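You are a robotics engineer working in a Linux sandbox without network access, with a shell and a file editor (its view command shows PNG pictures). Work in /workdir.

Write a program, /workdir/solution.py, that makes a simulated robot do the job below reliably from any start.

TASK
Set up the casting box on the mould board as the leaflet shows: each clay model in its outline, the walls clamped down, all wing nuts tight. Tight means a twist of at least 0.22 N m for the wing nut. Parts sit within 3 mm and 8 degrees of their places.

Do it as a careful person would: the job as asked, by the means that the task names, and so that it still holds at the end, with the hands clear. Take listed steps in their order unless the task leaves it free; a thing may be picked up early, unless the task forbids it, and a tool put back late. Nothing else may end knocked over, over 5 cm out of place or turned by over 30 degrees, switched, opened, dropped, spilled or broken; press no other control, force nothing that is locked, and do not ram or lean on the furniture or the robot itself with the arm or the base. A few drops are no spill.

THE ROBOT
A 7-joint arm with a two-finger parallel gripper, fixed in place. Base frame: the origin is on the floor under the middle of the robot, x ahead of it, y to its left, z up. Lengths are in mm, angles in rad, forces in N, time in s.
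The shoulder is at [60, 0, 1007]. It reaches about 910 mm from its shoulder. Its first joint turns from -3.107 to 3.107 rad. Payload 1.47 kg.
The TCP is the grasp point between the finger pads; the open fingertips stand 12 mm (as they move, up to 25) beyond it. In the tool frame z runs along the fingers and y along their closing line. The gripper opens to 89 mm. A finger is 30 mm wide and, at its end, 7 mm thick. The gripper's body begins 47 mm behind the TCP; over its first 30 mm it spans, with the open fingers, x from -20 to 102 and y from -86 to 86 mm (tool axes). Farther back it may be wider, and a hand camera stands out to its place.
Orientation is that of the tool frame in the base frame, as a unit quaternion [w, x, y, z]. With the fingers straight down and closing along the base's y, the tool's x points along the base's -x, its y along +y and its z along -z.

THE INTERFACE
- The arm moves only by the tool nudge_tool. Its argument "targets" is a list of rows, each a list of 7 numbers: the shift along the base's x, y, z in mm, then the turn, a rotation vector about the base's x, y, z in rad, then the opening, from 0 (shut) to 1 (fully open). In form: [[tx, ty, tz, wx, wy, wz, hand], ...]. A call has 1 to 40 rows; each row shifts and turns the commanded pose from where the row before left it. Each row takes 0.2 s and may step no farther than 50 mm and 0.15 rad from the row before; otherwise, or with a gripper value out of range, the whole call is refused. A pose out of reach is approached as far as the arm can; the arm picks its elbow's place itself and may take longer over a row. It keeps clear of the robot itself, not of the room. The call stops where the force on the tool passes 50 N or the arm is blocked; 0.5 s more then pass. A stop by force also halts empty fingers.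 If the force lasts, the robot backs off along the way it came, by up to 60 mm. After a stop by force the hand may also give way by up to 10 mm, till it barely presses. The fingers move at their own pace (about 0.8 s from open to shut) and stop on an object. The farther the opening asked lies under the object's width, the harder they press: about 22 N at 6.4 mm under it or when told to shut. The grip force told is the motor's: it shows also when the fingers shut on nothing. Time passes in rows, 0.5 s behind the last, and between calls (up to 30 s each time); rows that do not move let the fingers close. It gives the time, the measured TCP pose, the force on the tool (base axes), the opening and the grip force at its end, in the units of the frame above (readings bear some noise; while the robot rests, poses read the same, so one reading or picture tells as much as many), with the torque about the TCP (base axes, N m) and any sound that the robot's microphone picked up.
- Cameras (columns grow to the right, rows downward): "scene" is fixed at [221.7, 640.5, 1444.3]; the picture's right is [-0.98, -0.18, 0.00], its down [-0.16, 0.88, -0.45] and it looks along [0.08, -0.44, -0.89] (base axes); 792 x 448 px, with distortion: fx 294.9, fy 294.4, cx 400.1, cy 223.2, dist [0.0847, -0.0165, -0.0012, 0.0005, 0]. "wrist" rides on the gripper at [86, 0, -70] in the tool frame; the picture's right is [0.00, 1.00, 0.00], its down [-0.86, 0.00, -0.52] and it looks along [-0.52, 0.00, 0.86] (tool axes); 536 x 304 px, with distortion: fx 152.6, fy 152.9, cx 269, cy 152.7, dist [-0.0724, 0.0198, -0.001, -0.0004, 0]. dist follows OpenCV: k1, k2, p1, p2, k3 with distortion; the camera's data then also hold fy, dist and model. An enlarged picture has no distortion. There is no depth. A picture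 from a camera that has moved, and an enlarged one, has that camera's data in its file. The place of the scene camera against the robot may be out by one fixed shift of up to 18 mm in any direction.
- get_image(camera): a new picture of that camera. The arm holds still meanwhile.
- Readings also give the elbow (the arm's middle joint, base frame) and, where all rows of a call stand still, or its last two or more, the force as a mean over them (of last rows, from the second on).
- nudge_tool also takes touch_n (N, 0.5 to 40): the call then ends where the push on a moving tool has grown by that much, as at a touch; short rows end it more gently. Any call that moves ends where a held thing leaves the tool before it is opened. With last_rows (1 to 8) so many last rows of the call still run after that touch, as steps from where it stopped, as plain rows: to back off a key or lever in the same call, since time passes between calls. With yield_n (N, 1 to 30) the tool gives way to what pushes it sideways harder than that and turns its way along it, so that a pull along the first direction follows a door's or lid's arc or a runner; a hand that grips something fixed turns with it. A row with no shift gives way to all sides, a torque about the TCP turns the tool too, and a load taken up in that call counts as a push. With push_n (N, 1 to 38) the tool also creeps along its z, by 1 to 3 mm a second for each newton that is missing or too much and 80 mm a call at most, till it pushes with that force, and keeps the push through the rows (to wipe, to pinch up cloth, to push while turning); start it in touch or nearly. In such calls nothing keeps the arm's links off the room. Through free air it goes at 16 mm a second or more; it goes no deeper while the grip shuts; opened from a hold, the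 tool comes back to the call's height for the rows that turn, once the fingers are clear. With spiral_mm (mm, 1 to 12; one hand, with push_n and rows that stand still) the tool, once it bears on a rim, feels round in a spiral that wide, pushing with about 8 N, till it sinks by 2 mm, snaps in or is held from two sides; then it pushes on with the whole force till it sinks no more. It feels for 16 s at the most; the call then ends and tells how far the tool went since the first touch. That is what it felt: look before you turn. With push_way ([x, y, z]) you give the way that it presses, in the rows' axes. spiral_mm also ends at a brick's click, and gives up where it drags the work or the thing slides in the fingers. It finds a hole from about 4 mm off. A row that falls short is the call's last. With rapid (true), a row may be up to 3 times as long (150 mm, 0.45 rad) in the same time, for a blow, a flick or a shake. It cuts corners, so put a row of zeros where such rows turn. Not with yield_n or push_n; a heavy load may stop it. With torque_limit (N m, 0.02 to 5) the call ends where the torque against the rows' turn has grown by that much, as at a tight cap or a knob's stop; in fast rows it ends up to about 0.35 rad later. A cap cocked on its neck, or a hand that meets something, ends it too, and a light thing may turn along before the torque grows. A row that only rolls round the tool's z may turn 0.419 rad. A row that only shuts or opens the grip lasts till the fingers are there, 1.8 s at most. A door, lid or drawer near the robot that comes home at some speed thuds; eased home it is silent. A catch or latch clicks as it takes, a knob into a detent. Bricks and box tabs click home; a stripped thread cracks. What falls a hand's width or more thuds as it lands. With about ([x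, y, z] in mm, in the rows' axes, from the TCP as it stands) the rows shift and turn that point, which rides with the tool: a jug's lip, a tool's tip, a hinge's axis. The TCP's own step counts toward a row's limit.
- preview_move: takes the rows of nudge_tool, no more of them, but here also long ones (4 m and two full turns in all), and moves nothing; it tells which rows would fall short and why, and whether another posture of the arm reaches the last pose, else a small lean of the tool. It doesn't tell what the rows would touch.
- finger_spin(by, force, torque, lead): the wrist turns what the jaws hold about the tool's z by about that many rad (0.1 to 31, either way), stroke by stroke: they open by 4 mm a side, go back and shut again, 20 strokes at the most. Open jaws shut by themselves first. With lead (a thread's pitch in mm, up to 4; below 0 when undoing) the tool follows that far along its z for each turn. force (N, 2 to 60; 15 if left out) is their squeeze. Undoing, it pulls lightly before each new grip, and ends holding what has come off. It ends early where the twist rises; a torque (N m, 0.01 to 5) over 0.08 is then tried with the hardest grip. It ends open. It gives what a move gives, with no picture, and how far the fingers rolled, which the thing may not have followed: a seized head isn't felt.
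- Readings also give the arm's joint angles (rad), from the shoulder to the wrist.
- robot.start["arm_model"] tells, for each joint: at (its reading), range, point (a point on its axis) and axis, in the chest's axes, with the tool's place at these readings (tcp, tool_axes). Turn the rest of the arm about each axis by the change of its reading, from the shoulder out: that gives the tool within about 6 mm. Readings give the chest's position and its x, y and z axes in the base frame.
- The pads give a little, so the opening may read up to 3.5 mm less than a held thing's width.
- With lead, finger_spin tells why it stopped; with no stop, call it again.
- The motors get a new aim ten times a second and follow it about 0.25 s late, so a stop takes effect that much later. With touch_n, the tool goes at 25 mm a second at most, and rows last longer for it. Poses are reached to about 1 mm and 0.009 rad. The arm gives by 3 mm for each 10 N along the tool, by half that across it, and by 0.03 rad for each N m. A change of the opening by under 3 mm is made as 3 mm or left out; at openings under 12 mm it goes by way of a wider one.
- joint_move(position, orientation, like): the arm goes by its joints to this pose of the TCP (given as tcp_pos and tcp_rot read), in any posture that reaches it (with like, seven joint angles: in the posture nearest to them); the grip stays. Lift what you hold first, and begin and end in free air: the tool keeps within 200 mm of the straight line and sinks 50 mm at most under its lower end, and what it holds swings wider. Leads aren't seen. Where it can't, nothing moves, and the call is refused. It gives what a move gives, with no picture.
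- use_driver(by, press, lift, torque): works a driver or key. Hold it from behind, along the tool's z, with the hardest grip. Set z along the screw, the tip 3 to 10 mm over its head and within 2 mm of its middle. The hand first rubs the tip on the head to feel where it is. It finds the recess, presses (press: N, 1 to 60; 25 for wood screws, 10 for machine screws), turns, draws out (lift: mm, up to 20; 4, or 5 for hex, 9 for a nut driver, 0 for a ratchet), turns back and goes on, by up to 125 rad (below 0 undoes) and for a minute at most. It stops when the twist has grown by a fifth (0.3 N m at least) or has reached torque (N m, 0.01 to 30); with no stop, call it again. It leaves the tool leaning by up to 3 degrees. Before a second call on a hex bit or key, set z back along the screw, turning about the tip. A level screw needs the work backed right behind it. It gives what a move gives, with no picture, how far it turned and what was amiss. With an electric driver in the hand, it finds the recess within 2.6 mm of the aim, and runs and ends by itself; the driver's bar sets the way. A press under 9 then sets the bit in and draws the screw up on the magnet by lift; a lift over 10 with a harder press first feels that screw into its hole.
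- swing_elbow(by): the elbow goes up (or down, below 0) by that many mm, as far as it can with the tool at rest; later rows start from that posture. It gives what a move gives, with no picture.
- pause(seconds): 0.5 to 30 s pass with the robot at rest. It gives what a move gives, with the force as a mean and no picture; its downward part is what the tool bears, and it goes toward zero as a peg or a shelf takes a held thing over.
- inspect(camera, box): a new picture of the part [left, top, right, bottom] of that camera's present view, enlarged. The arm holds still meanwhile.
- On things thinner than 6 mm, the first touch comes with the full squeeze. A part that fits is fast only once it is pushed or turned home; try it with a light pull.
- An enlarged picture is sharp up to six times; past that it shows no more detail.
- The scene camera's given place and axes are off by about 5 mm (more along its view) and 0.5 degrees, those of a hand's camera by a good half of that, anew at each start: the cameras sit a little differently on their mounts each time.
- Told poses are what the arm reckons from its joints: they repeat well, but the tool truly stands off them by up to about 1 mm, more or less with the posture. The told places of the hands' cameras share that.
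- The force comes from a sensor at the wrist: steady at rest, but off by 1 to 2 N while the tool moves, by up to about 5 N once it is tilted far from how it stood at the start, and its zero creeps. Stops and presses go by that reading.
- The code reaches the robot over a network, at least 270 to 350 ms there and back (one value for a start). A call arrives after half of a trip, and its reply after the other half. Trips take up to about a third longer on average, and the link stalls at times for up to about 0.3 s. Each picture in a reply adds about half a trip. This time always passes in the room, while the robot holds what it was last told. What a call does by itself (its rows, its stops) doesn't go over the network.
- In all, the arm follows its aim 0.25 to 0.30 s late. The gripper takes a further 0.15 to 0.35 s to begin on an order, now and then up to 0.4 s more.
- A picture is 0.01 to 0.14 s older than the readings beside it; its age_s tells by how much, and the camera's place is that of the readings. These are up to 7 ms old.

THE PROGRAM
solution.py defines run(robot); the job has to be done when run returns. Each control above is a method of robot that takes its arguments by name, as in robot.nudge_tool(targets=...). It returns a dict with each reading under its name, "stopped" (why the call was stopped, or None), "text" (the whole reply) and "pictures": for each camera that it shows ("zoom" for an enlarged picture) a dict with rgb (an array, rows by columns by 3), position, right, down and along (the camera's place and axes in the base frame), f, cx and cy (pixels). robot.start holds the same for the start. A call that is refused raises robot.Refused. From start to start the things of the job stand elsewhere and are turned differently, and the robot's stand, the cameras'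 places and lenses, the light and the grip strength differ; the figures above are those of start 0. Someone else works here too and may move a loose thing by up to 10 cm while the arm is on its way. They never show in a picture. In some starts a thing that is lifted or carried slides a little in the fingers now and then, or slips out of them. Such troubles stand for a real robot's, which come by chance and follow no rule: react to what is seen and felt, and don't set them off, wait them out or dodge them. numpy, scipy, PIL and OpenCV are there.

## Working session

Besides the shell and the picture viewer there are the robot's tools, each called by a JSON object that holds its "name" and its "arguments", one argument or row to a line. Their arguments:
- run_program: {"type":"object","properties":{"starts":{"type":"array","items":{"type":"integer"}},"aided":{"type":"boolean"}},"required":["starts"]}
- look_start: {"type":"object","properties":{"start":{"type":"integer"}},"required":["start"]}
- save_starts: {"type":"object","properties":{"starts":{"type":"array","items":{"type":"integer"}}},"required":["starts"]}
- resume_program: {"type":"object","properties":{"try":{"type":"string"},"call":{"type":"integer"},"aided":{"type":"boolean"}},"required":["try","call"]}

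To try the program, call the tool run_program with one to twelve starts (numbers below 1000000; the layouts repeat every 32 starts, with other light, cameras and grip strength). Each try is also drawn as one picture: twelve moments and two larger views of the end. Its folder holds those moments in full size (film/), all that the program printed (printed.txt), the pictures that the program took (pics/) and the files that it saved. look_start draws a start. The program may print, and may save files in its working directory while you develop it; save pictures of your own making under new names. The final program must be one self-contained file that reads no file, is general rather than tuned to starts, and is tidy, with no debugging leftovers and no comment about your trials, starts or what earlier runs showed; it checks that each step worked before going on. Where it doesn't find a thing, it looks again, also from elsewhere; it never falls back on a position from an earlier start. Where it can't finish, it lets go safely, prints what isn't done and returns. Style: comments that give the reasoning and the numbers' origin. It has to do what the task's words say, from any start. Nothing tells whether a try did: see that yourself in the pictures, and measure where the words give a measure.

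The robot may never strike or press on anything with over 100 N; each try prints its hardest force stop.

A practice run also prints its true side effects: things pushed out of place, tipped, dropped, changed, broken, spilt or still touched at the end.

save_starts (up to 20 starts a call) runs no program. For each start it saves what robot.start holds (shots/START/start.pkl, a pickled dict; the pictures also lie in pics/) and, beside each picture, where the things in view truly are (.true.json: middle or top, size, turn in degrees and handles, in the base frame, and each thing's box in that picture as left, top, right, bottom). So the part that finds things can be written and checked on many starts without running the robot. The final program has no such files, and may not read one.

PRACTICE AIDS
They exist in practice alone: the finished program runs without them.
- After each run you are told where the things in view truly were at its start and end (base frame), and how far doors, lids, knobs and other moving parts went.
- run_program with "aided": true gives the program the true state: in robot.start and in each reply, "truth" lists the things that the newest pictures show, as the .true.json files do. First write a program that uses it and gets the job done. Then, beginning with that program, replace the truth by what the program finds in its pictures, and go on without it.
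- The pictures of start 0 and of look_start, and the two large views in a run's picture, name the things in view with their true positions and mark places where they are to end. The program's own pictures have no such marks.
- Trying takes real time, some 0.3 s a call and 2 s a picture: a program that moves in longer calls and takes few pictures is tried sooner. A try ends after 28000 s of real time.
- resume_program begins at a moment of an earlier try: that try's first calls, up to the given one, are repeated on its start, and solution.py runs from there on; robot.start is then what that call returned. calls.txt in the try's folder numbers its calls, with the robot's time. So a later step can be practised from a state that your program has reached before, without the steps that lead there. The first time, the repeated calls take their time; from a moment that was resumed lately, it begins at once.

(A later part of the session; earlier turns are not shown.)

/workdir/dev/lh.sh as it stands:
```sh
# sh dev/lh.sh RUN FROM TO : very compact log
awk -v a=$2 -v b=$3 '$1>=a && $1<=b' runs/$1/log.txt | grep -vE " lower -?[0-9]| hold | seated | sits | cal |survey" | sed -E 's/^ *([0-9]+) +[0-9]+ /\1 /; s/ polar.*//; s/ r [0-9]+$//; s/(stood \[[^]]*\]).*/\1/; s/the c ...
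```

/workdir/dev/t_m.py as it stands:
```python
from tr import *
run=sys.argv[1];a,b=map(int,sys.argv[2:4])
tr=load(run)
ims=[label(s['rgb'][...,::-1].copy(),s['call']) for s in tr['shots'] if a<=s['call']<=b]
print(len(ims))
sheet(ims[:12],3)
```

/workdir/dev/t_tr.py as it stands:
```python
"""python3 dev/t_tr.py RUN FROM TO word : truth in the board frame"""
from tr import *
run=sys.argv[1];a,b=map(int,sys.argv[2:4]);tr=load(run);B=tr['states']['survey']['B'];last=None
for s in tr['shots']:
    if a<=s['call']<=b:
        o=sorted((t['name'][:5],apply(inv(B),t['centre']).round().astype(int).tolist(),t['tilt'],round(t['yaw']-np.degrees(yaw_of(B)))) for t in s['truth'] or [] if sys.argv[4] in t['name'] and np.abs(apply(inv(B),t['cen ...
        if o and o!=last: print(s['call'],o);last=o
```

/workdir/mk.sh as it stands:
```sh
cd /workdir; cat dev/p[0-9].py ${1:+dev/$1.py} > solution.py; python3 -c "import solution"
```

View /tmp/m.png

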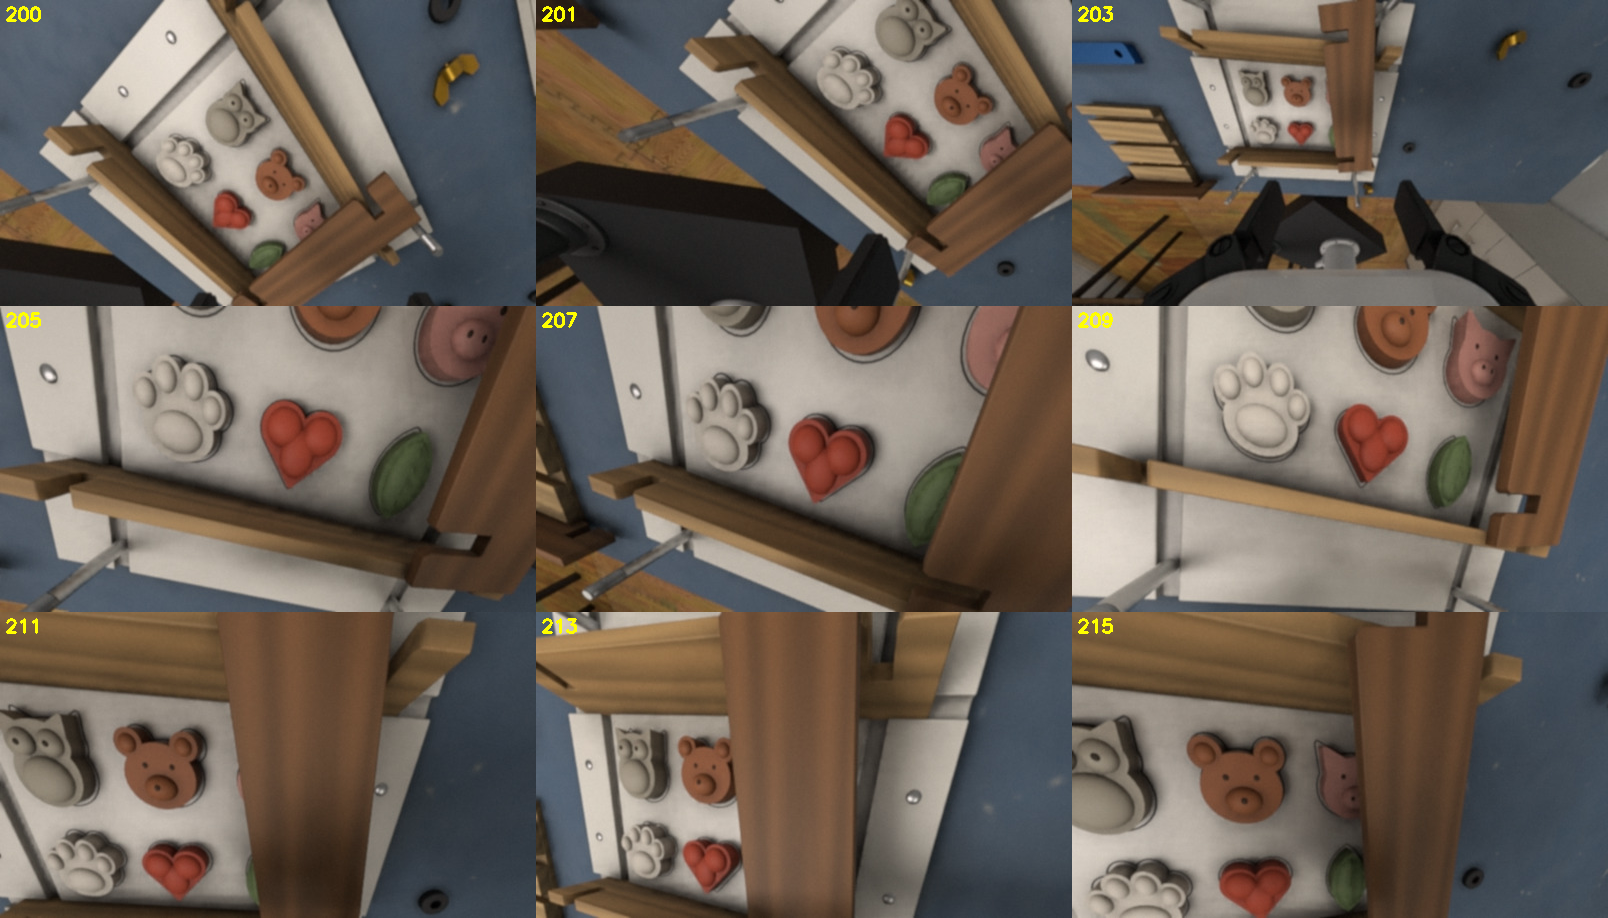

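```bash
cd /workdir && sh dev/lh.sh 040_start80 830 1042 | grep -v -E "truth|review" | cut -c1-90; for s in 71 75 77 78 79 80; do grep -A12 -E "CHAOS drop (nut|washer) row.*(1[01-9][0-9]\.[0-9 ]\])" runs/040_start$s/log.txt | grep -E "CHAOS" | cut -c1-80; done
```

```text
832 examine [560. 90. 751.] True sups ['0.50/173', '0.50/173', '0.88/1', '0.88/1', '0.51/1
832 locate nut True [560. 90 751] moved 42 lean 0 merit [1.16, 1.15]
840 pick nut w 16 gap 16 play 7.0
847 == installed nut
856 examine [706. 172. 749.] True sups ['0.47/96', '0.46/96', '0.86/90', '0.86/90', '0.40/
856 locate nut True [705 172. 748] moved 50 lean 90 merit [1.24, 1.16]
861 pick nut w 41 gap 40 play 7.0
868 stood [722. 33 751]
871 locate nut True [719. 32 751] moved 3.1 lean 0 merit [1.14, 0.49]
876 pick nut w 16 gap 16 play 7.0
883 == installed nut
885 locate nut True [565 -41 748] moved 0.2 lean 90 merit [1.17, 1.01]
890 pick nut w 41 gap 40 play 7.0
897 stood [582 -52 751]
899 locate nut True [581 -52 751] moved 1.5 lean 0 merit [1.13, 0.52]
904 pick nut w 16 gap 16 play 7.0
906 ! {} ['heard: thud'] gap 0.0 F [-0.4, -0.7, 0.6]
906 CHAOS drop nut row 27 at [-74 -99 124]
907 FAILED the nut slipped out of the fingers
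918 examine [295. 258. 769.] False sups [] cov None
924 locate nut False [294 258. 769] moved 0.0 lean 0 ASKEW merit [0.86, 0.85]
951 examine [ 780. -117. 767.] False sups [] cov None
957 locate nut False [ 768 -114 766] moved 0.0 lean 90 merit [1.14, 1.14]
990 examine [ 780. -118. 767.] False sups [] cov None
996 locate nut False [ 777 -110 766] moved 0.0 lean 90 merit [1.19, 1.17]
999 locate nut True [ 778 -118 748] moved 0.2 lean 90 merit [1.22, 0.74]
1010 pick nut w 18 gap 15 play 6.0
1014 aside [712 -98 826]
1017 locate nut True [727 -94 748] moved 9.8 lean 90 merit [1.12, 0.89]
1022 pick nut w 41 gap 40 play 7.0
1029 stood [721 -65 751]
1031 locate nut True [718 -65 751] moved 3.1 lean 0 merit [1.15, 0.55]
1036 pick nut w 16 gap 16 play 7.0
1038 CHAOS drop nut row 34 at [-78 -94 123]
1039 FAILED the nut slipped out of the fingers
 550 1482 CHAOS drop washer row 31 at [-70.  -94.4 122.4]
 361 1001 CHAOS drop washer row 15 at [ 99.6 118.1 122.3]
 483 1312 CHAOS drop nut row 15 at [265.6 151.6 115.4]
 532 1440 CHAOS drop nut row 12 at [135.  116.2 123.9]
 583 1566 CHAOS drop nut row 7 at [186.   43.  124.3]
 515 1396 CHAOS drop washer row 16 at [ 99.6 117.7 121.8]
 550 1479 CHAOS drop washer row 13 at [117.9 108.3 122.3]
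 715 1883 CHAOS drop washer row 8 at [141.6 -35.8 122.4]
 822 2140 CHAOS drop nut row 21 at [  0.  129.  124.3]
 493 1342 CHAOS drop washer row 13 at [-73.2 135.8 122.6]
 564 1506 CHAOS drop washer row 12 at [181.9  65.2 106. ]
 686 1812 CHAOS drop nut row 16 at [-59.8 114.5 124.5]
 926 2425 CHAOS drop nut row 25 at [-25.2 -59.  123.7]
 518 1394 CHAOS drop washer row 3 at [195.  109.2 123. ]
 554 1484 CHAOS drop washer row 25 at [-100.2  117.9  122.3]
 804 2069 CHAOS drop nut row 20 at [271.9 -45.4 129.6]
 820 2104 CHAOS drop nut row 4 at [314.8  96.6  36.2]
 906 2322 CHAOS drop nut row 27 at [-74.1 -99.8 124.4]
1038 2669 CHAOS drop nut row 34 at [-78.9 -94.7 123.9]
```

```bash
cd /workdir && sh mk.sh chaos; cut -c1-200 /tmp/f3.txt | grep -v " ok " ; wc -l /tmp/f3.txt
```

```text
0 /tmp/f3.txt
```

{"name": "run_program", "arguments": {
  "starts": [71,78,81,82,83,98],
  "aided": true
}}

```text
start 71: the program ran to its end; ended at 1734 s after 684 calls; force stops 0; side effects: none; picture: runs/041_start71/film.png
truly, at the start (base frame, mm): owl model middle [746.0, 125.0, 749.0], turned 41.0 degrees; bear model middle [606.0, 142.0, 749.0], turned -103.0 degrees; pig model middle [704.0, 56.0, 748.0], turned -161.0 degrees; paw model middle [537.0, 100.0, 748.0], turned 57.0 degrees; heart model middle [664.0, -4.0, 748.0], turned 10.0 degrees; leaf model middle [733.0, -88.0, 748.0], turned 163.0 degrees; long mould wall middle [193.0, 511.0, 772.0], turned -19.0 degrees; short mould wall middle [163.0, 424.0, 772.0], turned -19.0 degrees; clamp bar middle [303.0, 604.0, 746.0], turned -41.0 degrees; long mould wall middle [208.0, 554.0, 772.0], turned -19.0 degrees; short mould wall middle [178.0, 467.0, 772.0], turned -19.0 degrees; clamp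 bar middle [417.0, 608.0, 746.0], turned -51.0 degrees; thick washer middle [627.0, 444.0, 744.0], turned 121.0 degrees; thick washer middle [466.0, 59.0, 744.0], turned 132.0 degrees; thick washer middle [575.0, -31.0, 744.0], turned 118.0 degrees; wing nut middle [849.0, 150.0, 748.0], turned -26.0 degrees
truly, at the end (base frame, mm): owl model middle [433.0, 376.0, 767.0], turned -45.0 degrees; bear model middle [475.0, 333.0, 767.0], turned -45.0 degrees; pig model middle [518.0, 291.0, 766.0], turned -45.0 degrees; paw model middle [388.0, 332.0, 766.0], turned -45.0 degrees; heart model middle [429.0, 288.0, 766.0], turned -45.0 degrees; leaf model middle [472.0, 246.0, 766.0], turned 135.0 degrees; long mould wall middle [504.0, 362.0, 778.0], turned 135.0 degrees; short mould wall middle [523.0, 240.0, 778.0], turned -135.0 degrees; clamp bar middle [382.0, 382.0, 810.0], turned -135.0 degrees; long mould wall middle [402.0, 259.0, 778.0], turned 135.0 degrees; short mould wall middle [382.0, 381.0, 778.0], turned 45.0 degrees; clamp bar middle [523.0, 241.0, 810.0], turned -135.0 degrees; thick washer middle [465.0, 465.0, 820.0], turned -18.0 degrees; thick washer middle [440.0, 157.0, 820.0], turned 78.0 degrees; thick washer middle [607.0, 324.0, 820.0], turned -54.0 degrees; thick washer middle [298.0, 298.0, 820.0], turned 152.0 degrees

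start 78: the program ran to its end; ended at 1784 s after 700 calls; force stops 0; side effects: none; picture: runs/041_start78/film.png
truly, at the start (base frame, mm): owl model middle [472.0, 108.0, 749.0], turned 15.0 degrees; bear model middle [647.0, 85.0, 749.0], turned 45.0 degrees; pig model middle [333.0, 171.0, 748.0], turned -20.0 degrees; paw model middle [843.0, 257.0, 748.0], turned 45.0 degrees; heart model middle [837.0, 150.0, 748.0], turned -89.0 degrees; leaf model middle [570.0, 54.0, 748.0], turned 53.0 degrees; long mould wall middle [130.0, 581.0, 772.0], turned -12.0 degrees; short mould wall middle [110.0, 491.0, 772.0], turned -12.0 degrees; clamp bar middle [413.0, 674.0, 746.0], turned 143.0 degrees; long mould wall middle [139.0, 626.0, 772.0], turned -12.0 degrees; short mould wall middle [120.0, 536.0, 772.0], turned -12.0 degrees; clamp bar middle [286.0, 670.0, 746.0], turned -57.0 degrees; thick washer middle [532.0, 482.0, 744.0], turned -49.0 degrees; thick washer middle [675.0, 393.0, 744.0], turned 121.0 degrees; thick washer middle [600.0, 155.0, 744.0], turned -104.0 degrees; thick washer middle [494.0, 170.0, 744.0], turned -129.0 degrees
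truly, at the end (base frame, mm): owl model middle [398.0, 412.0, 767.0], turned -45.0 degrees; bear model middle [441.0, 369.0, 767.0], turned -45.0 degrees; pig model middle [483.0, 327.0, 766.0], turned -45.0 degrees; paw model middle [353.0, 367.0, 766.0], turned -45.0 degrees; heart model middle [394.0, 323.0, 766.0], turned -45.0 degrees; leaf model middle [438.0, 282.0, 766.0], turned 135.0 degrees; long mould wall middle [468.0, 398.0, 778.0], turned 135.0 degrees; short mould wall middle [488.0, 276.0, 778.0], turned -135.0 degrees; clamp bar middle [347.0, 418.0, 810.0], turned 45.0 degrees; long mould wall middle [366.0, 296.0, 778.0], turned 135.0 degrees; short mould wall middle [347.0, 418.0, 778.0], turned 45.0 degrees; clamp bar middle [488.0, 277.0, 810.0], turned 45.0 degrees; thick washer middle [430.0, 501.0, 820.0], turned -45.0 degrees; thick washer middle [572.0, 359.0, 820.0], turned 61.0 degrees; thick washer middle [404.0, 192.0, 820.0], turned -64.0 degrees; thick washer middle [263.0, 334.0, 820.0], turned -85.0 degrees

start 81: the program ran to its end; ended at 1925 s after 757 calls; force stops 0; side effects: none; picture: runs/041_start81/film.png
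truly, at the start (base frame, mm): owl model middle [440.0, -434.0, 749.0], turned 171.0 degrees; bear model middle [319.0, -187.0, 749.0], turned 159.0 degrees; pig model middle [475.0, -693.0, 748.0], turned -109.0 degrees; paw model middle [472.0, -553.0, 748.0], turned 88.0 degrees; heart model middle [350.0, -505.0, 748.0], turned -21.0 degrees; leaf model middle [606.0, -433.0, 748.0], turned -37.0 degrees; long mould wall middle [467.0, 194.0, 772.0], turned -99.0 degrees; short mould wall middle [376.0, 209.0, 772.0], turned -99.0 degrees; clamp bar middle [683.0, 228.0, 746.0], turned 91.0 degrees; long mould wall middle [512.0, 186.0, 772.0], turned -99.0 degrees; short mould wall middle [421.0, 201.0, 772.0], turned -99.0 degrees; clamp bar middle [577.0, 143.0, 746.0], turned -91.0 degrees; thick washer middle [659.0, -258.0, 744.0], turned 78.0 degrees; thick washer middle [429.0, -355.0, 744.0], turned -75.0 degrees; thick washer middle [344.0, -592.0, 744.0], turned -46.0 degrees; thick washer middle [653.0, -326.0, 744.0], turned 14.0 degrees
truly, at the end (base frame, mm): owl model middle [522.0, -90.0, 767.0], turned -90.0 degrees; bear model middle [522.0, -150.0, 767.0], turned -90.0 degrees; pig model middle [522.0, -210.0, 766.0], turned -90.0 degrees; paw model middle [459.0, -90.0, 766.0], turned -90.0 degrees; heart model middle [457.0, -150.0, 766.0], turned -90.0 degrees; leaf model middle [458.0, -210.0, 766.0], turned -90.0 degrees; long mould wall middle [418.0, -150.0, 778.0], turned 90.0 degrees; short mould wall middle [490.0, -50.0, 778.0], turned -180.0 degrees; clamp bar middle [491.0, -51.0, 810.0], turned 0.0 degrees; long mould wall middle [562.0, -150.0, 778.0], turned 90.0 degrees; short mould wall middle [490.0, -250.0, 778.0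], turned 180.0 degrees; clamp bar middle [490.0, -250.0, 810.0], turned -180.0 degrees; thick washer middle [609.0, -50.0, 820.0], turned -147.0 degrees; thick washer middle [373.0, -50.0, 820.0], turned 126.0 degrees; thick washer middle [372.0, -250.0, 820.0], turned -10.0 degrees; thick washer middle [608.0, -250.0, 820.0], turned 13.0 degrees

start 82: the program ran to its end; ended at 2888 s after 1154 calls; force stops 0; side effects: none; picture: runs/041_start82/film.png
truly, at the start (base frame, mm): owl model middle [216.0, 307.0, 749.0], turned 124.0 degrees; bear model middle [342.0, 18.0, 749.0], turned 102.0 degrees; pig model middle [356.0, -58.0, 748.0], turned 124.0 degrees; paw model middle [310.0, -178.0, 748.0], turned -180.0 degrees; heart model middle [574.0, 93.0, 748.0], turned -171.0 degrees; leaf model middle [249.0, -60.0, 748.0], turned -152.0 degrees; long mould wall middle [331.0, 579.0, 772.0], turned -108.0 degrees; short mould wall middle [244.0, 607.0, 772.0], turned -108.0 degrees; clamp bar middle [458.0, 547.0, 746.0], turned -92.0 degrees; long mould wall middle [375.0, 565.0, 772.0], turned -108.0 degrees; short mould wall middle [287.0, 593.0, 772.0], turned -108.0 degrees; clamp bar middle [637.0, 521.0, 746.0], turned 171.0 degrees; thick washer middle [580.0, 199.0, 744.0], turned 66.0 degrees; thick washer middle [517.0, -38.0, 744.0], turned 71.0 degrees; thick washer middle [350.0, -248.0, 744.0], turned 47.0 degrees; thick washer middle [605.0, -187.0, 744.0], turned 29.0 degrees
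truly, at the end (base frame, mm): owl model middle [422.0, 310.0, 767.0], turned -90.0 degrees; bear model middle [423.0, 250.0, 767.0], turned -90.0 degrees; pig model middle [423.0, 190.0, 766.0], turned -90.0 degrees; paw model middle [358.0, 310.0, 766.0], turned -90.0 degrees; heart model middle [357.0, 250.0, 766.0], turned -89.0 degrees; leaf model middle [358.0, 190.0, 766.0], turned -90.0 degrees; long mould wall middle [462.0, 251.0, 778.0], turned 90.0 degrees; short mould wall middle [391.0, 351.0, 778.0], turned 180.0 degrees; clamp bar middle [389.0, 151.0, 810.0], turned -180.0 degrees; long mould wall middle [318.0, 250.0, 778.0], turned -90.0 degrees; short mould wall middle [390.0, 150.0, 778.0], turned -180.0 degrees; clamp bar middle [390.0, 351.0, 810.0], turned 180.0 degrees; thick washer middle [507.0, 350.0, 820.0], turned 59.0 degrees; thick washer middle [508.0, 151.0, 820.0], turned -127.0 degrees; thick washer middle [272.0, 351.0, 820.0], turned 104.0 degrees; thick washer middle [272.0, 151.0, 820.0], turned 59.0 degrees

start 83: the program ran to its end; ended at 2530 s after 942 calls; force stops 0; side effects: none; picture: runs/041_start83/film.png
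truly, at the start (base frame, mm): owl model middle [448.0, -343.0, 749.0], turned 65.0 degrees; bear model middle [572.0, -473.0, 749.0], turned 102.0 degrees; pig model middle [627.0, -280.0, 748.0], turned -17.0 degrees; paw model middle [355.0, -338.0, 748.0], turned 82.0 degrees; heart model middle [277.0, -164.0, 748.0], turned 8.0 degrees; leaf model middle [300.0, -240.0, 748.0], turned -5.0 degrees; long mould wall middle [386.0, 285.0, 772.0], turned -93.0 degrees; short mould wall middle [294.0, 290.0, 772.0], turned -93.0 degrees; clamp bar middle [489.0, 282.0, 746.0], turned 88.0 degrees; long mould wall middle [432.0, 283.0, 772.0], turned -93.0 degrees; short mould wall middle [340.0, 288.0, 772.0], turned -93.0 degrees; clamp bar middle [602.0, 254.0, 746.0], turned 77.0 degrees; thick washer middle [700.0, -408.0, 744.0], turned -100.0 degrees; thick washer middle [462.0, -261.0, 744.0], turned 8.0 degrees; thick washer middle [475.0, -417.0, 744.0], turned 180.0 degrees; thick washer middle [329.0, -509.0, 744.0], turned 111.0 degrees
truly, at the end (base frame, mm): owl model middle [473.0, 10.0, 767.0], turned -90.0 degrees; bear model middle [473.0, -49.0, 767.0], turned -90.0 degrees; pig model middle [473.0, -110.0, 766.0], turned -90.0 degrees; paw model middle [409.0, 10.0, 766.0], turned -90.0 degrees; heart model middle [407.0, -50.0, 766.0], turned -90.0 degrees; leaf model middle [408.0, -110.0, 766.0], turned -88.0 degrees; long mould wall middle [368.0, -50.0, 778.0], turned -90.0 degrees; short mould wall middle [466.0, -216.0, 753.0], turned -180.0 degrees; clamp bar middle [489.0, 282.0, 746.0], turned 88.0 degrees; long mould wall middle [505.0, -49.0, 778.0], turned 90.0 degrees; short mould wall middle [611.0, -250.0, 766.0], turned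 -96.0 degrees; clamp bar middle [602.0, 254.0, 746.0], turned 77.0 degrees; thick washer middle [700.0, -408.0, 744.0], turned -100.0 degrees; thick washer middle [462.0, -261.0, 744.0], turned 8.0 degrees; thick washer middle [475.0, -417.0, 744.0], turned 180.0 degrees; thick washer middle [329.0, -509.0, 744.0], turned 111.0 degrees
LOST short wall the short wall doesn't go into its place

start 98: the program ran to its end; ended at 2686 s after 1038 calls; force stops 0; side effects: none; picture: runs/041_start98/film.png
truly, at the start (base frame, mm): owl model middle [487.0, 111.0, 749.0], turned 149.0 degrees; bear model middle [715.0, -83.0, 749.0], turned -35.0 degrees; pig model middle [763.0, 46.0, 748.0], turned 100.0 degrees; paw model middle [685.0, 9.0, 748.0], turned -71.0 degrees; heart model middle [726.0, 335.0, 748.0], turned -65.0 degrees; leaf model middle [615.0, 255.0, 748.0], turned 46.0 degrees; long mould wall middle [131.0, 552.0, 772.0], turned -53.0 degrees; short mould wall middle [58.0, 496.0, 772.0], turned -53.0 degrees; clamp bar middle [281.0, 731.0, 746.0], turned -127.0 degrees; long mould wall middle [167.0, 580.0, 772.0], turned -53.0 degrees; short mould wall middle [94.0, 524.0, 772.0], turned -53.0 degrees; clamp bar middle [428.0, 621.0, 746.0], turned -36.0 degrees; thick washer middle [645.0, 307.0, 744.0], turned 127.0 degrees; thick washer middle [771.0, 153.0, 744.0], turned 112.0 degrees; thick washer middle [491.0, 45.0, 744.0], turned -40.0 degrees; thick washer middle [661.0, 179.0, 744.0], turned -162.0 degrees
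truly, at the end (base frame, mm): owl model middle [398.0, 412.0, 767.0], turned -45.0 degrees; bear model middle [440.0, 370.0, 767.0], turned -45.0 degrees; pig model middle [482.0, 328.0, 766.0], turned -45.0 degrees; paw model middle [353.0, 367.0, 766.0], turned -45.0 degrees; heart model middle [394.0, 324.0, 766.0], turned -45.0 degrees; leaf model middle [437.0, 281.0, 766.0], turned 133.0 degrees; long mould wall middle [468.0, 398.0, 778.0], turned -45.0 degrees; short mould wall middle [347.0, 417.0, 778.0], turned -135.0 degrees; clamp bar middle [347.0, 418.0, 810.0], turned -135.0 degrees; long mould wall middle [367.0, 296.0, 778.0], turned -45.0 degrees; short mould wall middle [488.0, 276.0, 778.0], turned -135.0 degrees; clamp bar middle [487.0, 276.0, 810.0], turned -135.0 degrees; thick washer middle [430.0, 501.0, 820.0], turned 173.0 degrees; thick washer middle [405.0, 193.0, 820.0], turned -77.0 degrees; thick washer middle [263.0, 334.0, 820.0], turned 14.0 degrees; thick washer middle [571.0, 360.0, 820.0], turned -163.0 degrees
LOST nut the nut can't be taken where it lies
```

```bash
cd /workdir; cut -c1-200 /tmp/f3.txt | grep -v " ok " ; wc -l /tmp/f3.txt; cat > dev/cs.sh <<'E'
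for d in runs/$1_*; do echo "== $d: drops $(grep -c 'CHAOS drop' $d/log.txt) slips $(grep -c 'slipped' $d/log.txt) nutslips $(grep -c 'nut slipped' $d/log.txt)"; grep -E "FAILED|LOST|stray" $d/log.txt | grep -v slipped | cut -c1-130; done
E
sh dev/cs.sh 041; sh dev/lh.sh 041_start83 130 330 | cut -c1-110
```

```text
14 14 031_start69 FAILED the bar can't be taken where it lies('bar', 822, [-378.0, 243.0, -12.0], 11) ['aside owl', 'shove bar False', 'shove bar False', 'shove bar False', 'shove bar False', 'shove b
31 11 031_start69 FAILED the bar can't be taken where it lies('bar', 917, [-378.0, 243.0, -12.0], 11) ['aside owl', 'aside bar', 'shove bar False', 'shove bar False', 'shove bar False', 'shove bar Fal
42 /tmp/f3.txt
== runs/041_start71: drops 7 slips 7 nutslips 4
 508 1302   FAILED the nut has turned in the fingers
== runs/041_start78: drops 9 slips 8 nutslips 3
 264  679   FAILED the arm didn't arrive (the held thing left the tool)
 267  687   FAILED the short wall touched down too early
 455 1180   FAILED a finger met something on the way down to the washer
== runs/041_start81: drops 11 slips 11 nutslips 4
== runs/041_start82: drops 16 slips 18 nutslips 5
  32   70   FAILED the robot refused a move (it found no way there; nothing moved)
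  58  157   FAILED a finger met something on the way down to the bear
 175  425   FAILED the heart isn't seen in its place
1129 2832   FAILED the nut has turned in the fingers
== runs/041_start83: drops 6 slips 6 nutslips 0
  55  158   FAILED the jaws shut to 0 mm, the bear measures 46
 190  506   FAILED the jaws shut to 0 mm, the heart measures 26
 488 1292   FAILED the arm fell short
 489 1294   FAILED the arm fell short
 492 1307   FAILED the short wall touched down too early
 562 1498   FAILED a finger met something on the way down to the long wall
 577 1547   FAILED the jaws shut to 0 mm, the long wall measures 8
 590 1593   FAILED a finger met something on the way down to the long wall
 603 1639   FAILED a finger met something on the way down to the long wall
 616 1686   FAILED a finger met something on the way down to the long wall
 757 2134   FAILED the jaws shut to 0 mm, the short wall measures 0
 780 2192   FAILED a finger met something on the way down to the short wall
 933 2507   FAILED the short wall doesn't go into its place
 933 2507 CHAOS LOST short wall the short wall doesn't go into its place
 940 2527    stray [200.2 170.6   7.8] 0 [740.0, 792.0] away 1
== runs/041_start98: drops 13 slips 16 nutslips 5
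 728 1884   FAILED the jaws shut to 0 mm, the nut measures 16
 744 1919   FAILED the nut can't be taken where it lies
 977 2506   FAILED the nut can't be taken where it lies
 988 2538   FAILED the nut can't be taken where it lies
 999 2569   FAILED the nut can't be taken where it lies
1010 2601   FAILED the nut can't be taken where it lies
1021 2634   FAILED the nut can't be taken where it lies
1032 2666   FAILED the nut can't be taken where it lies
1032 2666 CHAOS LOST nut the nut can't be taken where it lies
133 == installed bear
135 locate pig True [ 627 -279 746] moved 1.0 lean 0 merit [1.32, 1.31]
140 pick pig w 47 gap 46 play 7.0
147 == installed pig
150 locate paw True [ 355 -338 746] moved 0.3 lean 0 merit [1.32, 1.31]
155 pick paw w 42 gap 41 play 7.0
162 == installed paw
164 locate heart True [ 277 -164 746] moved 0.4 lean 0 merit [1.27, 1.25]
169 pick heart w 40 gap 39 play 7.0
170 ! {} ['heard: thud'] gap 53 F [0.3, 0.1, 0.1]
171 CHAOS drop heart row 14 at [ 22 -47 123]
172 FAILED the heart slipped out of the fingers
182 examine [ 352. -206. 746.] True sups ['0.30/41', '0.93/32', '0.29/140', '0.93/148'] cov 0.91
182 locate heart True [ 352 -206 755] moved 143 lean 148 ASKEW merit [1.11, 1.08]
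182 truth [352.0, -205.0, 754] 148 [736.0, 771]
185 review True
190 FAILED the jaws shut to 0 mm, the heart measures 26
201 examine [ 351. -212. 751.] True sups ['0.28/2', '0.96/5', '0.29/178', '0.96/175', '0.28/3', '0.96/5', '0.2
201 locate heart True [ 352 -212 751] moved 4.8 lean 180 merit [1.33, 1.32]
201 truth [352.0, -214.0, 748] 174 [737.0, 758]
204 review True
209 pick heart w 40 gap 40 play 7.0
224 stood [ 405 -391 746]
232 examine [ 403. -392. 746.] True sups ['0.40/90', '0.69/89', '0.41/90', '0.68/91'] cov 0.78
232 locate heart True [ 400 -392 754] moved 17 lean 90 merit [0.92, 0.87]
232 truth [407.0, -396.0, 753] 90 [725.0, 781]
237 pick heart w 40 gap 37 play 7.0
245 stood [ 405 -391 746]
247 locate heart True [ 403 -396 746] moved 2.7 lean 0 merit [1.35, 1.34]
252 pick heart w 40 gap 39 play 7.0
259 == installed heart
261 locate leaf True [ 300 -239 746] moved 0.4 lean 0 merit [1.31, 1.25]
266 pick leaf w 25 gap 25 play 7.0
268 CHAOS drop leaf row 4 at [122 -70. 39]
269 FAILED the leaf slipped out of the fingers
279 examine [ 324. -223. 746.] True sups ['0.94/6', '0.94/6', '0.94/174', '0.94/174', '0.94/174', '0.94/174', 
279 locate leaf True [ 318 -219 751] moved 70 lean 180 merit [1.35, 1.28]
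279 truth [319.0, -218.0, 748] 174 [738.0, 758]
282 review True
287 pick leaf w 45 gap 45 play 7.0
302 stood [ 407 -394 746]
310 examine [ 407. -392. 746.] True sups ['0.98/179', '0.98/179', '0.97/1', '0.97/1', '0.53/176', '0.53/176', 
310 locate leaf True [ 407 -391 746] moved 3.0 lean 0 merit [1.32, 1.31]
315 pick leaf w 25 gap 25 play 7.0
322 == installed leaf
325 locate long wall True [432. 283 772] moved 0.5 lean 0 merit [1.18, 1.03]
330 pick long wall w 8.6 gap 8.8 play 7.0
```

```bash
cd /workdir && sh dev/lh.sh 041_start83 440 940 | grep -v -E "examine|review True" | cut -c1-120 | head -90; python3 dev/t_tr.py 041_start83 440 940 wall | cut -c1-200 | head -30; sed -n 1,8p runs/041_start82/log.txt | cut -c1-200
```

```text
442 == installed long wall
442 review False
444 locate short wall True [294 289 772] moved 0.4 lean 0 merit [1.28, 1.16]
449 pick short wall w 8.6 gap 8.8 play 7.0
485 anew gap 9.2
488 FAILED the arm fell short
489 FAILED the arm fell short
492 FAILED the short wall touched down too early
497 aside [ 375 -359 863]
500 locate short wall True [ 355 -355 766] moved 0.9 lean 0 merit [1.34, 1.19]
516 pick short wall w 8.6 gap 8.8 play 7.0
518 CHAOS drop short wall row 12 at [100 14 125]
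519 FAILED the short wall slipped out of the fingers
536 locate short wall True [ 466. -213 750] moved 109 lean 79 ASKEW merit [1.1, 1.08]
536 truth [465.0, -215.0, 753] 68 [740.0, 767]
559 locate long wall True [360 -49 777] moved 1.1 lean 20 ASKEW merit [0.99, 0.97]
559 truth [360.0, -49.0, 778] 20 [752.0, 804]
562 lower(pick) 13.6
562 FAILED a finger met something on the way down to the long wall
572 locate long wall True [360 -49 777] moved 0.5 lean 21 ASKEW merit [1.03, 0.97]
572 truth [360.0, -49.0, 778] 21 [752.0, 804]
577 FAILED the jaws shut to 0 mm, the long wall measures 8
587 locate long wall True [360 -49 777] moved 0.5 lean 22 ASKEW merit [1.02, 0.97]
587 truth [360.0, -49.0, 778] 22 [752.0, 804]
590 lower(pick) 16.6
590 FAILED a finger met something on the way down to the long wall
600 locate long wall True [359 -49 777] moved 0.4 lean 23 ASKEW merit [1.01, 0.96]
600 truth [359.0, -49.0, 778] 23 [752.0, 803]
603 lower(pick) 19.1
603 FAILED a finger met something on the way down to the long wall
613 locate long wall True [358 -49 777] moved 0.4 lean 23 ASKEW merit [0.98, 0.97]
613 truth [359.0, -49.0, 778] 24 [752.0, 803]
616 lower(pick) 11.0
616 FAILED a finger met something on the way down to the long wall
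626 locate long wall True [348 -49. 763] moved 12 lean 93 ASKEW merit [1.3, 1.23]
626 truth [347.0, -49.0, 762] 90 [758.0, 767]
631 pick long wall w 51 gap 51 play 5.0
637 aside [409 488 855]
646 locate long wall True [379 483 744] moved 0.2 lean 90 merit [1.33, 1.26]
646 truth [380.0, 483.0, 744] 90 [740.0, 749]
659 pick long wall w 51 gap 51 play 6.0
663 aside [397 472 825]
666 locate long wall True [399. 473 744] moved 1.0 lean 90 merit [1.35, 1.26]
666 truth [399.0, 473.0, 744] 90 [740.0, 749]
671 pick long wall w 18 gap 18 play 1.8
673 ! {} ['heard: thud'] gap 33 F [0.1, -0.1, 0.4]
674 CHAOS drop long wall row 53 at [295 96 127]
675 FAILED the long wall slipped out of the fingers
686 locate long wall True [ 515 -438 750] moved 33 lean 86 ASKEW merit [1.25, 1.18]
686 truth [515.0, -438.0, 750] 85 [740.0, 760]
698 pick long wall w 51 gap 51 play 5.0
704 aside [410 485 857]
713 locate long wall True [407 489 744] moved 0.5 lean 90 merit [1.33, 1.3]
713 truth [408.0, 490.0, 744] 90 [740.0, 749]
718 pick long wall w 18 gap 18 play 1.8
728 stood [ 358 -561 766]
730 locate long wall True [ 358 -562 766] moved 1.7 lean 0 merit [1.29, 1.12]
735 pick long wall w 8.6 gap 8.8 play 7.0
743 == installed long wall
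743 review False
752 locate short wall True [ 465 -214 753] moved 1.0 lean 69 ASKEW merit [1.02, 1.02]
752 truth [465.0, -215.0, 753] 68 [740.0, 767]
755 lower(pick) 2.2
757 FAILED the jaws shut to 0 mm, the short wall measures 0
768 locate short wall True [ 466 -216 753] moved 1.8 lean 69 ASKEW merit [1.06, 1.01]
768 truth [466.0, -216.0, 753] 69 [740.0, 767]
780 lower(pick) 5.1
780 FAILED a finger met something on the way down to the short wall
785 locate short wall True [ 609 -349 744] moved 1.5 lean 90 merit [1.34, 1.09]
785 truth [609.0, -349.0, 744] 90 [740.0, 749]
799 pick short wall w 51 gap 51 play 6.0
803 aside [ 495 -495 825]
806 locate short wall True [ 496 -496 744] moved 0.8 lean 90 merit [1.29, 1.09]
806 truth [496.0, -496.0, 744] 90 [740.0, 749]
813 pick short wall w 18 gap 18 play 1.8
823 stood [ 601 -432 766]
825 locate short wall True [ 602 -433 766] moved 1.3 lean 0 merit [1.33, 1.18]
830 pick short wall w 8.6 gap 8.8 play 7.0
866 anew gap 8.8
902 anew gap 8.8
933 FAILED the short wall doesn't go into its place
933 CHAOS LOST short wall the short wall doesn't go into its place
938 aside [ 612 -233 860]
940 stray [200 170 7.8] 0 [740.0, 792] away 1
442 [('long ', [-1, -79, 20], 19, 180), ('long ', [0, 72, 20], 0, 180)]
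451 [('long ', [-1, -79, 20], 19, 180), ('long ', [0, 72, 20], 0, 180), ('short', [99, 0, 97], 0, 270)]
487 [('long ', [-1, -79, 20], 19, 180), ('long ', [-1, 65, 20], 19, 180), ('short', [113, 17, 63], 20, 270)]
500 [('long ', [-1, -80, 20], 20, 180), ('long ', [-1, 65, 20], 19, 180)]
524 [('long ', [-2, 65, 20], 19, 180), ('long ', [-1, -80, 20], 20, 180)]
566 [('long ', [-2, 65, 20], 19, 180), ('long ', [-1, -80, 20], 21, 180)]
581 [('long ', [-2, 65, 20], 19, 180), ('long ', [-1, -80, 20], 22, 180)]
594 [('long ', [-2, 65, 20], 19, 180), ('long ', [-1, -81, 20], 23, 180)]
607 [('long ', [-2, 65, 20], 19, 180), ('long ', [-1, -81, 20], 24, 180)]
620 [('long ', [-2, 65, 20], 19, 180), ('long ', [-1, -93, 4], 90, 180)]
640 [('long ', [-2, 65, 20], 19, 180)]
738 [('long ', [-2, 65, 20], 19, 180), ('long ', [0, -72, 51], 0, 0)]
743 [('long ', [-2, 65, 20], 19, 180), ('long ', [-1, -72, 20], 0, 0)]
832 [('long ', [-2, 65, 20], 19, 180), ('long ', [-1, -72, 20], 0, 0), ('short', [100, 0, 97], 0, -90)]
868 [('long ', [-2, 65, 20], 19, 180), ('long ', [-1, -72, 20], 0, 0), ('short', [113, 13, 77], 0, 270)]
904 [('long ', [1, -72, 20], 0, 0), ('long ', [1, 65, 20], 19, 180), ('short', [113, 14, 77], 0, 270)]
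940 [('long ', [-1, 65, 20], 19, 180), ('long ', [0, -72, 20], 0, 0)]
  22   49 cal [-0.2  4.4  4. ] [-0.17, -0.03, -0.09] [389.5 249.8 759. ] -89.99
  32   70   FAILED the robot refused a move (it found no way there; nothing moved)
  36   76 survey missing []
  39  109 locate owl True [214.8 306.9 747. ] moved 0.9 lean 0 merit [1.36, 1.33] r 344
  44  124 pick owl w 34.0 gap 33.5 play 7.0 polar [-2.64, 0.0, -0.0] J3 -0.40
  47  135  hold [ 0.9 -0.4  0.3 -0.1  0.   0.8] sup 0.94
  49  140   lower 3.7 True err [-0.15, 0.48, -0.14]
  49  140  seated [-0.5 -0.1 -0.3  0.   0.  -0.2] F [-0.1  0.7  0.7]
```

```bash
cd /workdir && grep -E "sits long|CHAOS drop" runs/041_start83/log.txt | cut -c1-110; grep -h "sits long wall True" runs/04[01]_*/log.txt | awk '{print $NF}' | sort | uniq -c | tr '\n' ' '; echo; for k in "short wall" bar washer nut; do echo $k; grep -h "sits $k True" runs/04[01]_*/log.txt | awk '{print $NF}' | sort | head -8 | tr '\n' ' '; echo; done; python3 dev/t_m.py 041_start83 537 552
```

```text
  88  251 CHAOS drop bear row 9 at [204.5  92.3  38.1]
 171  456 CHAOS drop heart row 14 at [ 22.3 -47.9 123.5]
 268  702 CHAOS drop leaf row 4 at [122.2 -70.   39.2]
 338  872  sits long wall True [-0.   0.6 -0.  -0.1  0.  -0.1] sup 0.90
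 352  909  sits long wall True [-0.1  0.1  0.  -0.1 -0.  -0. ] sup 0.95
 361  937 CHAOS drop short wall row 25 at [ 80.6  21.2 155.6]
 400 1056  sits long wall False [-0.8 -0.5  0.   0.  -0.1  0.2] sup 0.43
 442 1196  sits long wall True [-0.2  0.3  0.  -0.1 -0.  -0. ] sup 0.94
 518 1371 CHAOS drop short wall row 12 at [100.2  14.9 125.3]
 550 1453  sits long wall False [ 0.7  0.8  0.  -0.  -0.1  0.1] sup 0.34
 674 1876 CHAOS drop long wall row 53 at [295.8  96.5 127.6]
 743 2089  sits long wall True [-0.1  0.2  0.1  0.  -0.  -0. ] sup 0.90
      1 0.88       1 0.89       5 0.90       4 0.91       2 0.92       2 0.93       6 0.94       2 0.95       3 0.96 
short wall
0.91 0.92 0.92 0.92 0.93 0.93 0.94 0.94 
bar
0.96 0.97 0.98 0.98 0.99 0.99 0.99 0.99 
washer
0.85 0.85 0.90 0.91 0.91 0.92 0.92 0.92 
nut
0.77 0.78 0.81 0.81 0.83 0.83 0.84 0.86 
6
```

View /tmp/m.png

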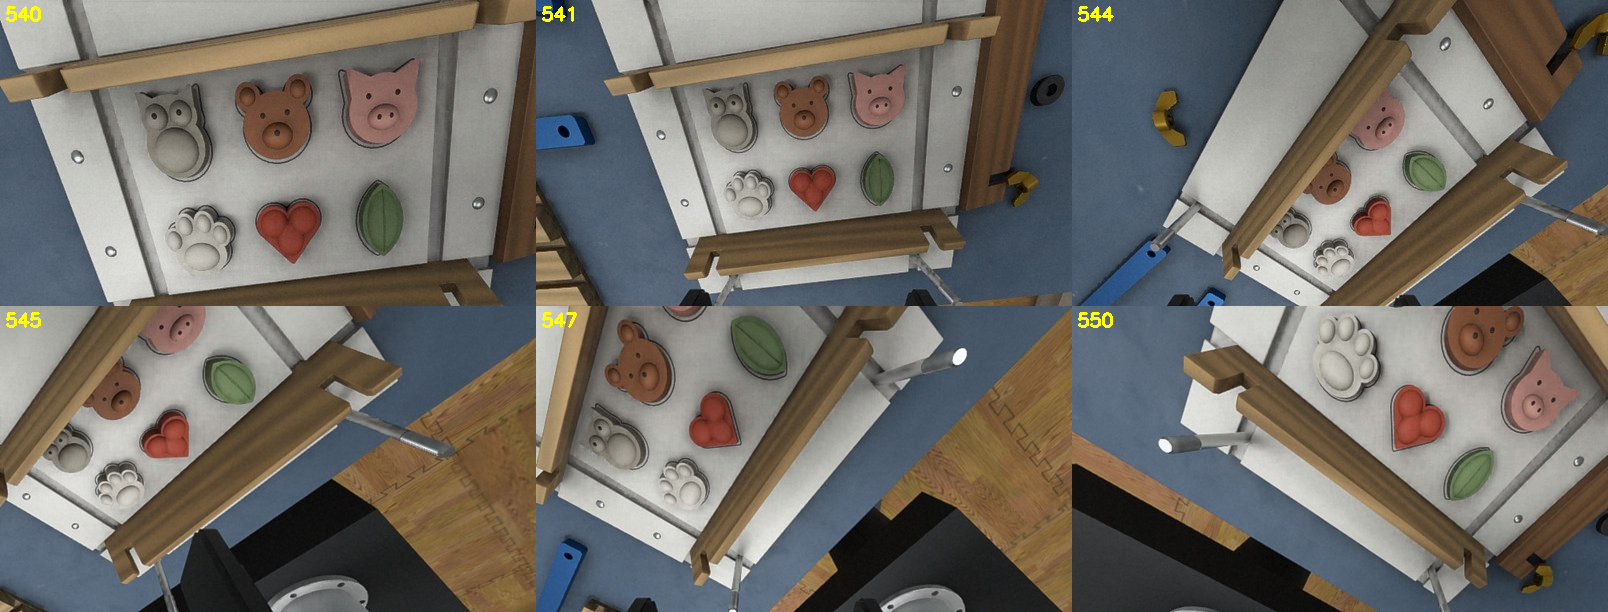

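```bash
cd /workdir && sh dev/lh.sh 041_start98 695 745 | grep -v -E "truth" | cut -c1-120; python3 dev/t_m.py 041_start98 712 744
```

```text
696 CHAOS drop nut row 18 at [138 -20 97]
697 FAILED the nut slipped out of the fingers
708 examine [558. 210. 766.] False sups [] cov None
714 examine [501. 235. 766.] False sups [] cov None
723 examine [465. 313. 766.] True sups ['0.53/10', '0.53/10', '0.77/167', '0.77/167'] cov 0.49
723 locate nut True [468 304 768] moved 83 lean 167 ASKEW merit [1.18, 1.16]
727 ! {} stopped in row 2: the held thing left the tool; [] gap 0.0 F [-0.1, 0.7, 1.1]
728 FAILED the jaws shut to 0 mm, the nut measures 16
738 examine [556. 214. 766.] False sups [] cov None
744 examine [472. 302. 769.] True sups ['0.31/88', '0.31/88', '0.83/91', '0.84/91', '0.39/96', '0.41/96', '0.80/92', '0.
744 locate nut True [472 296 766] moved 16 lean 92 ASKEW merit [1.16, 0.98]
744 FAILED the nut can't be taken where it lies
13
```

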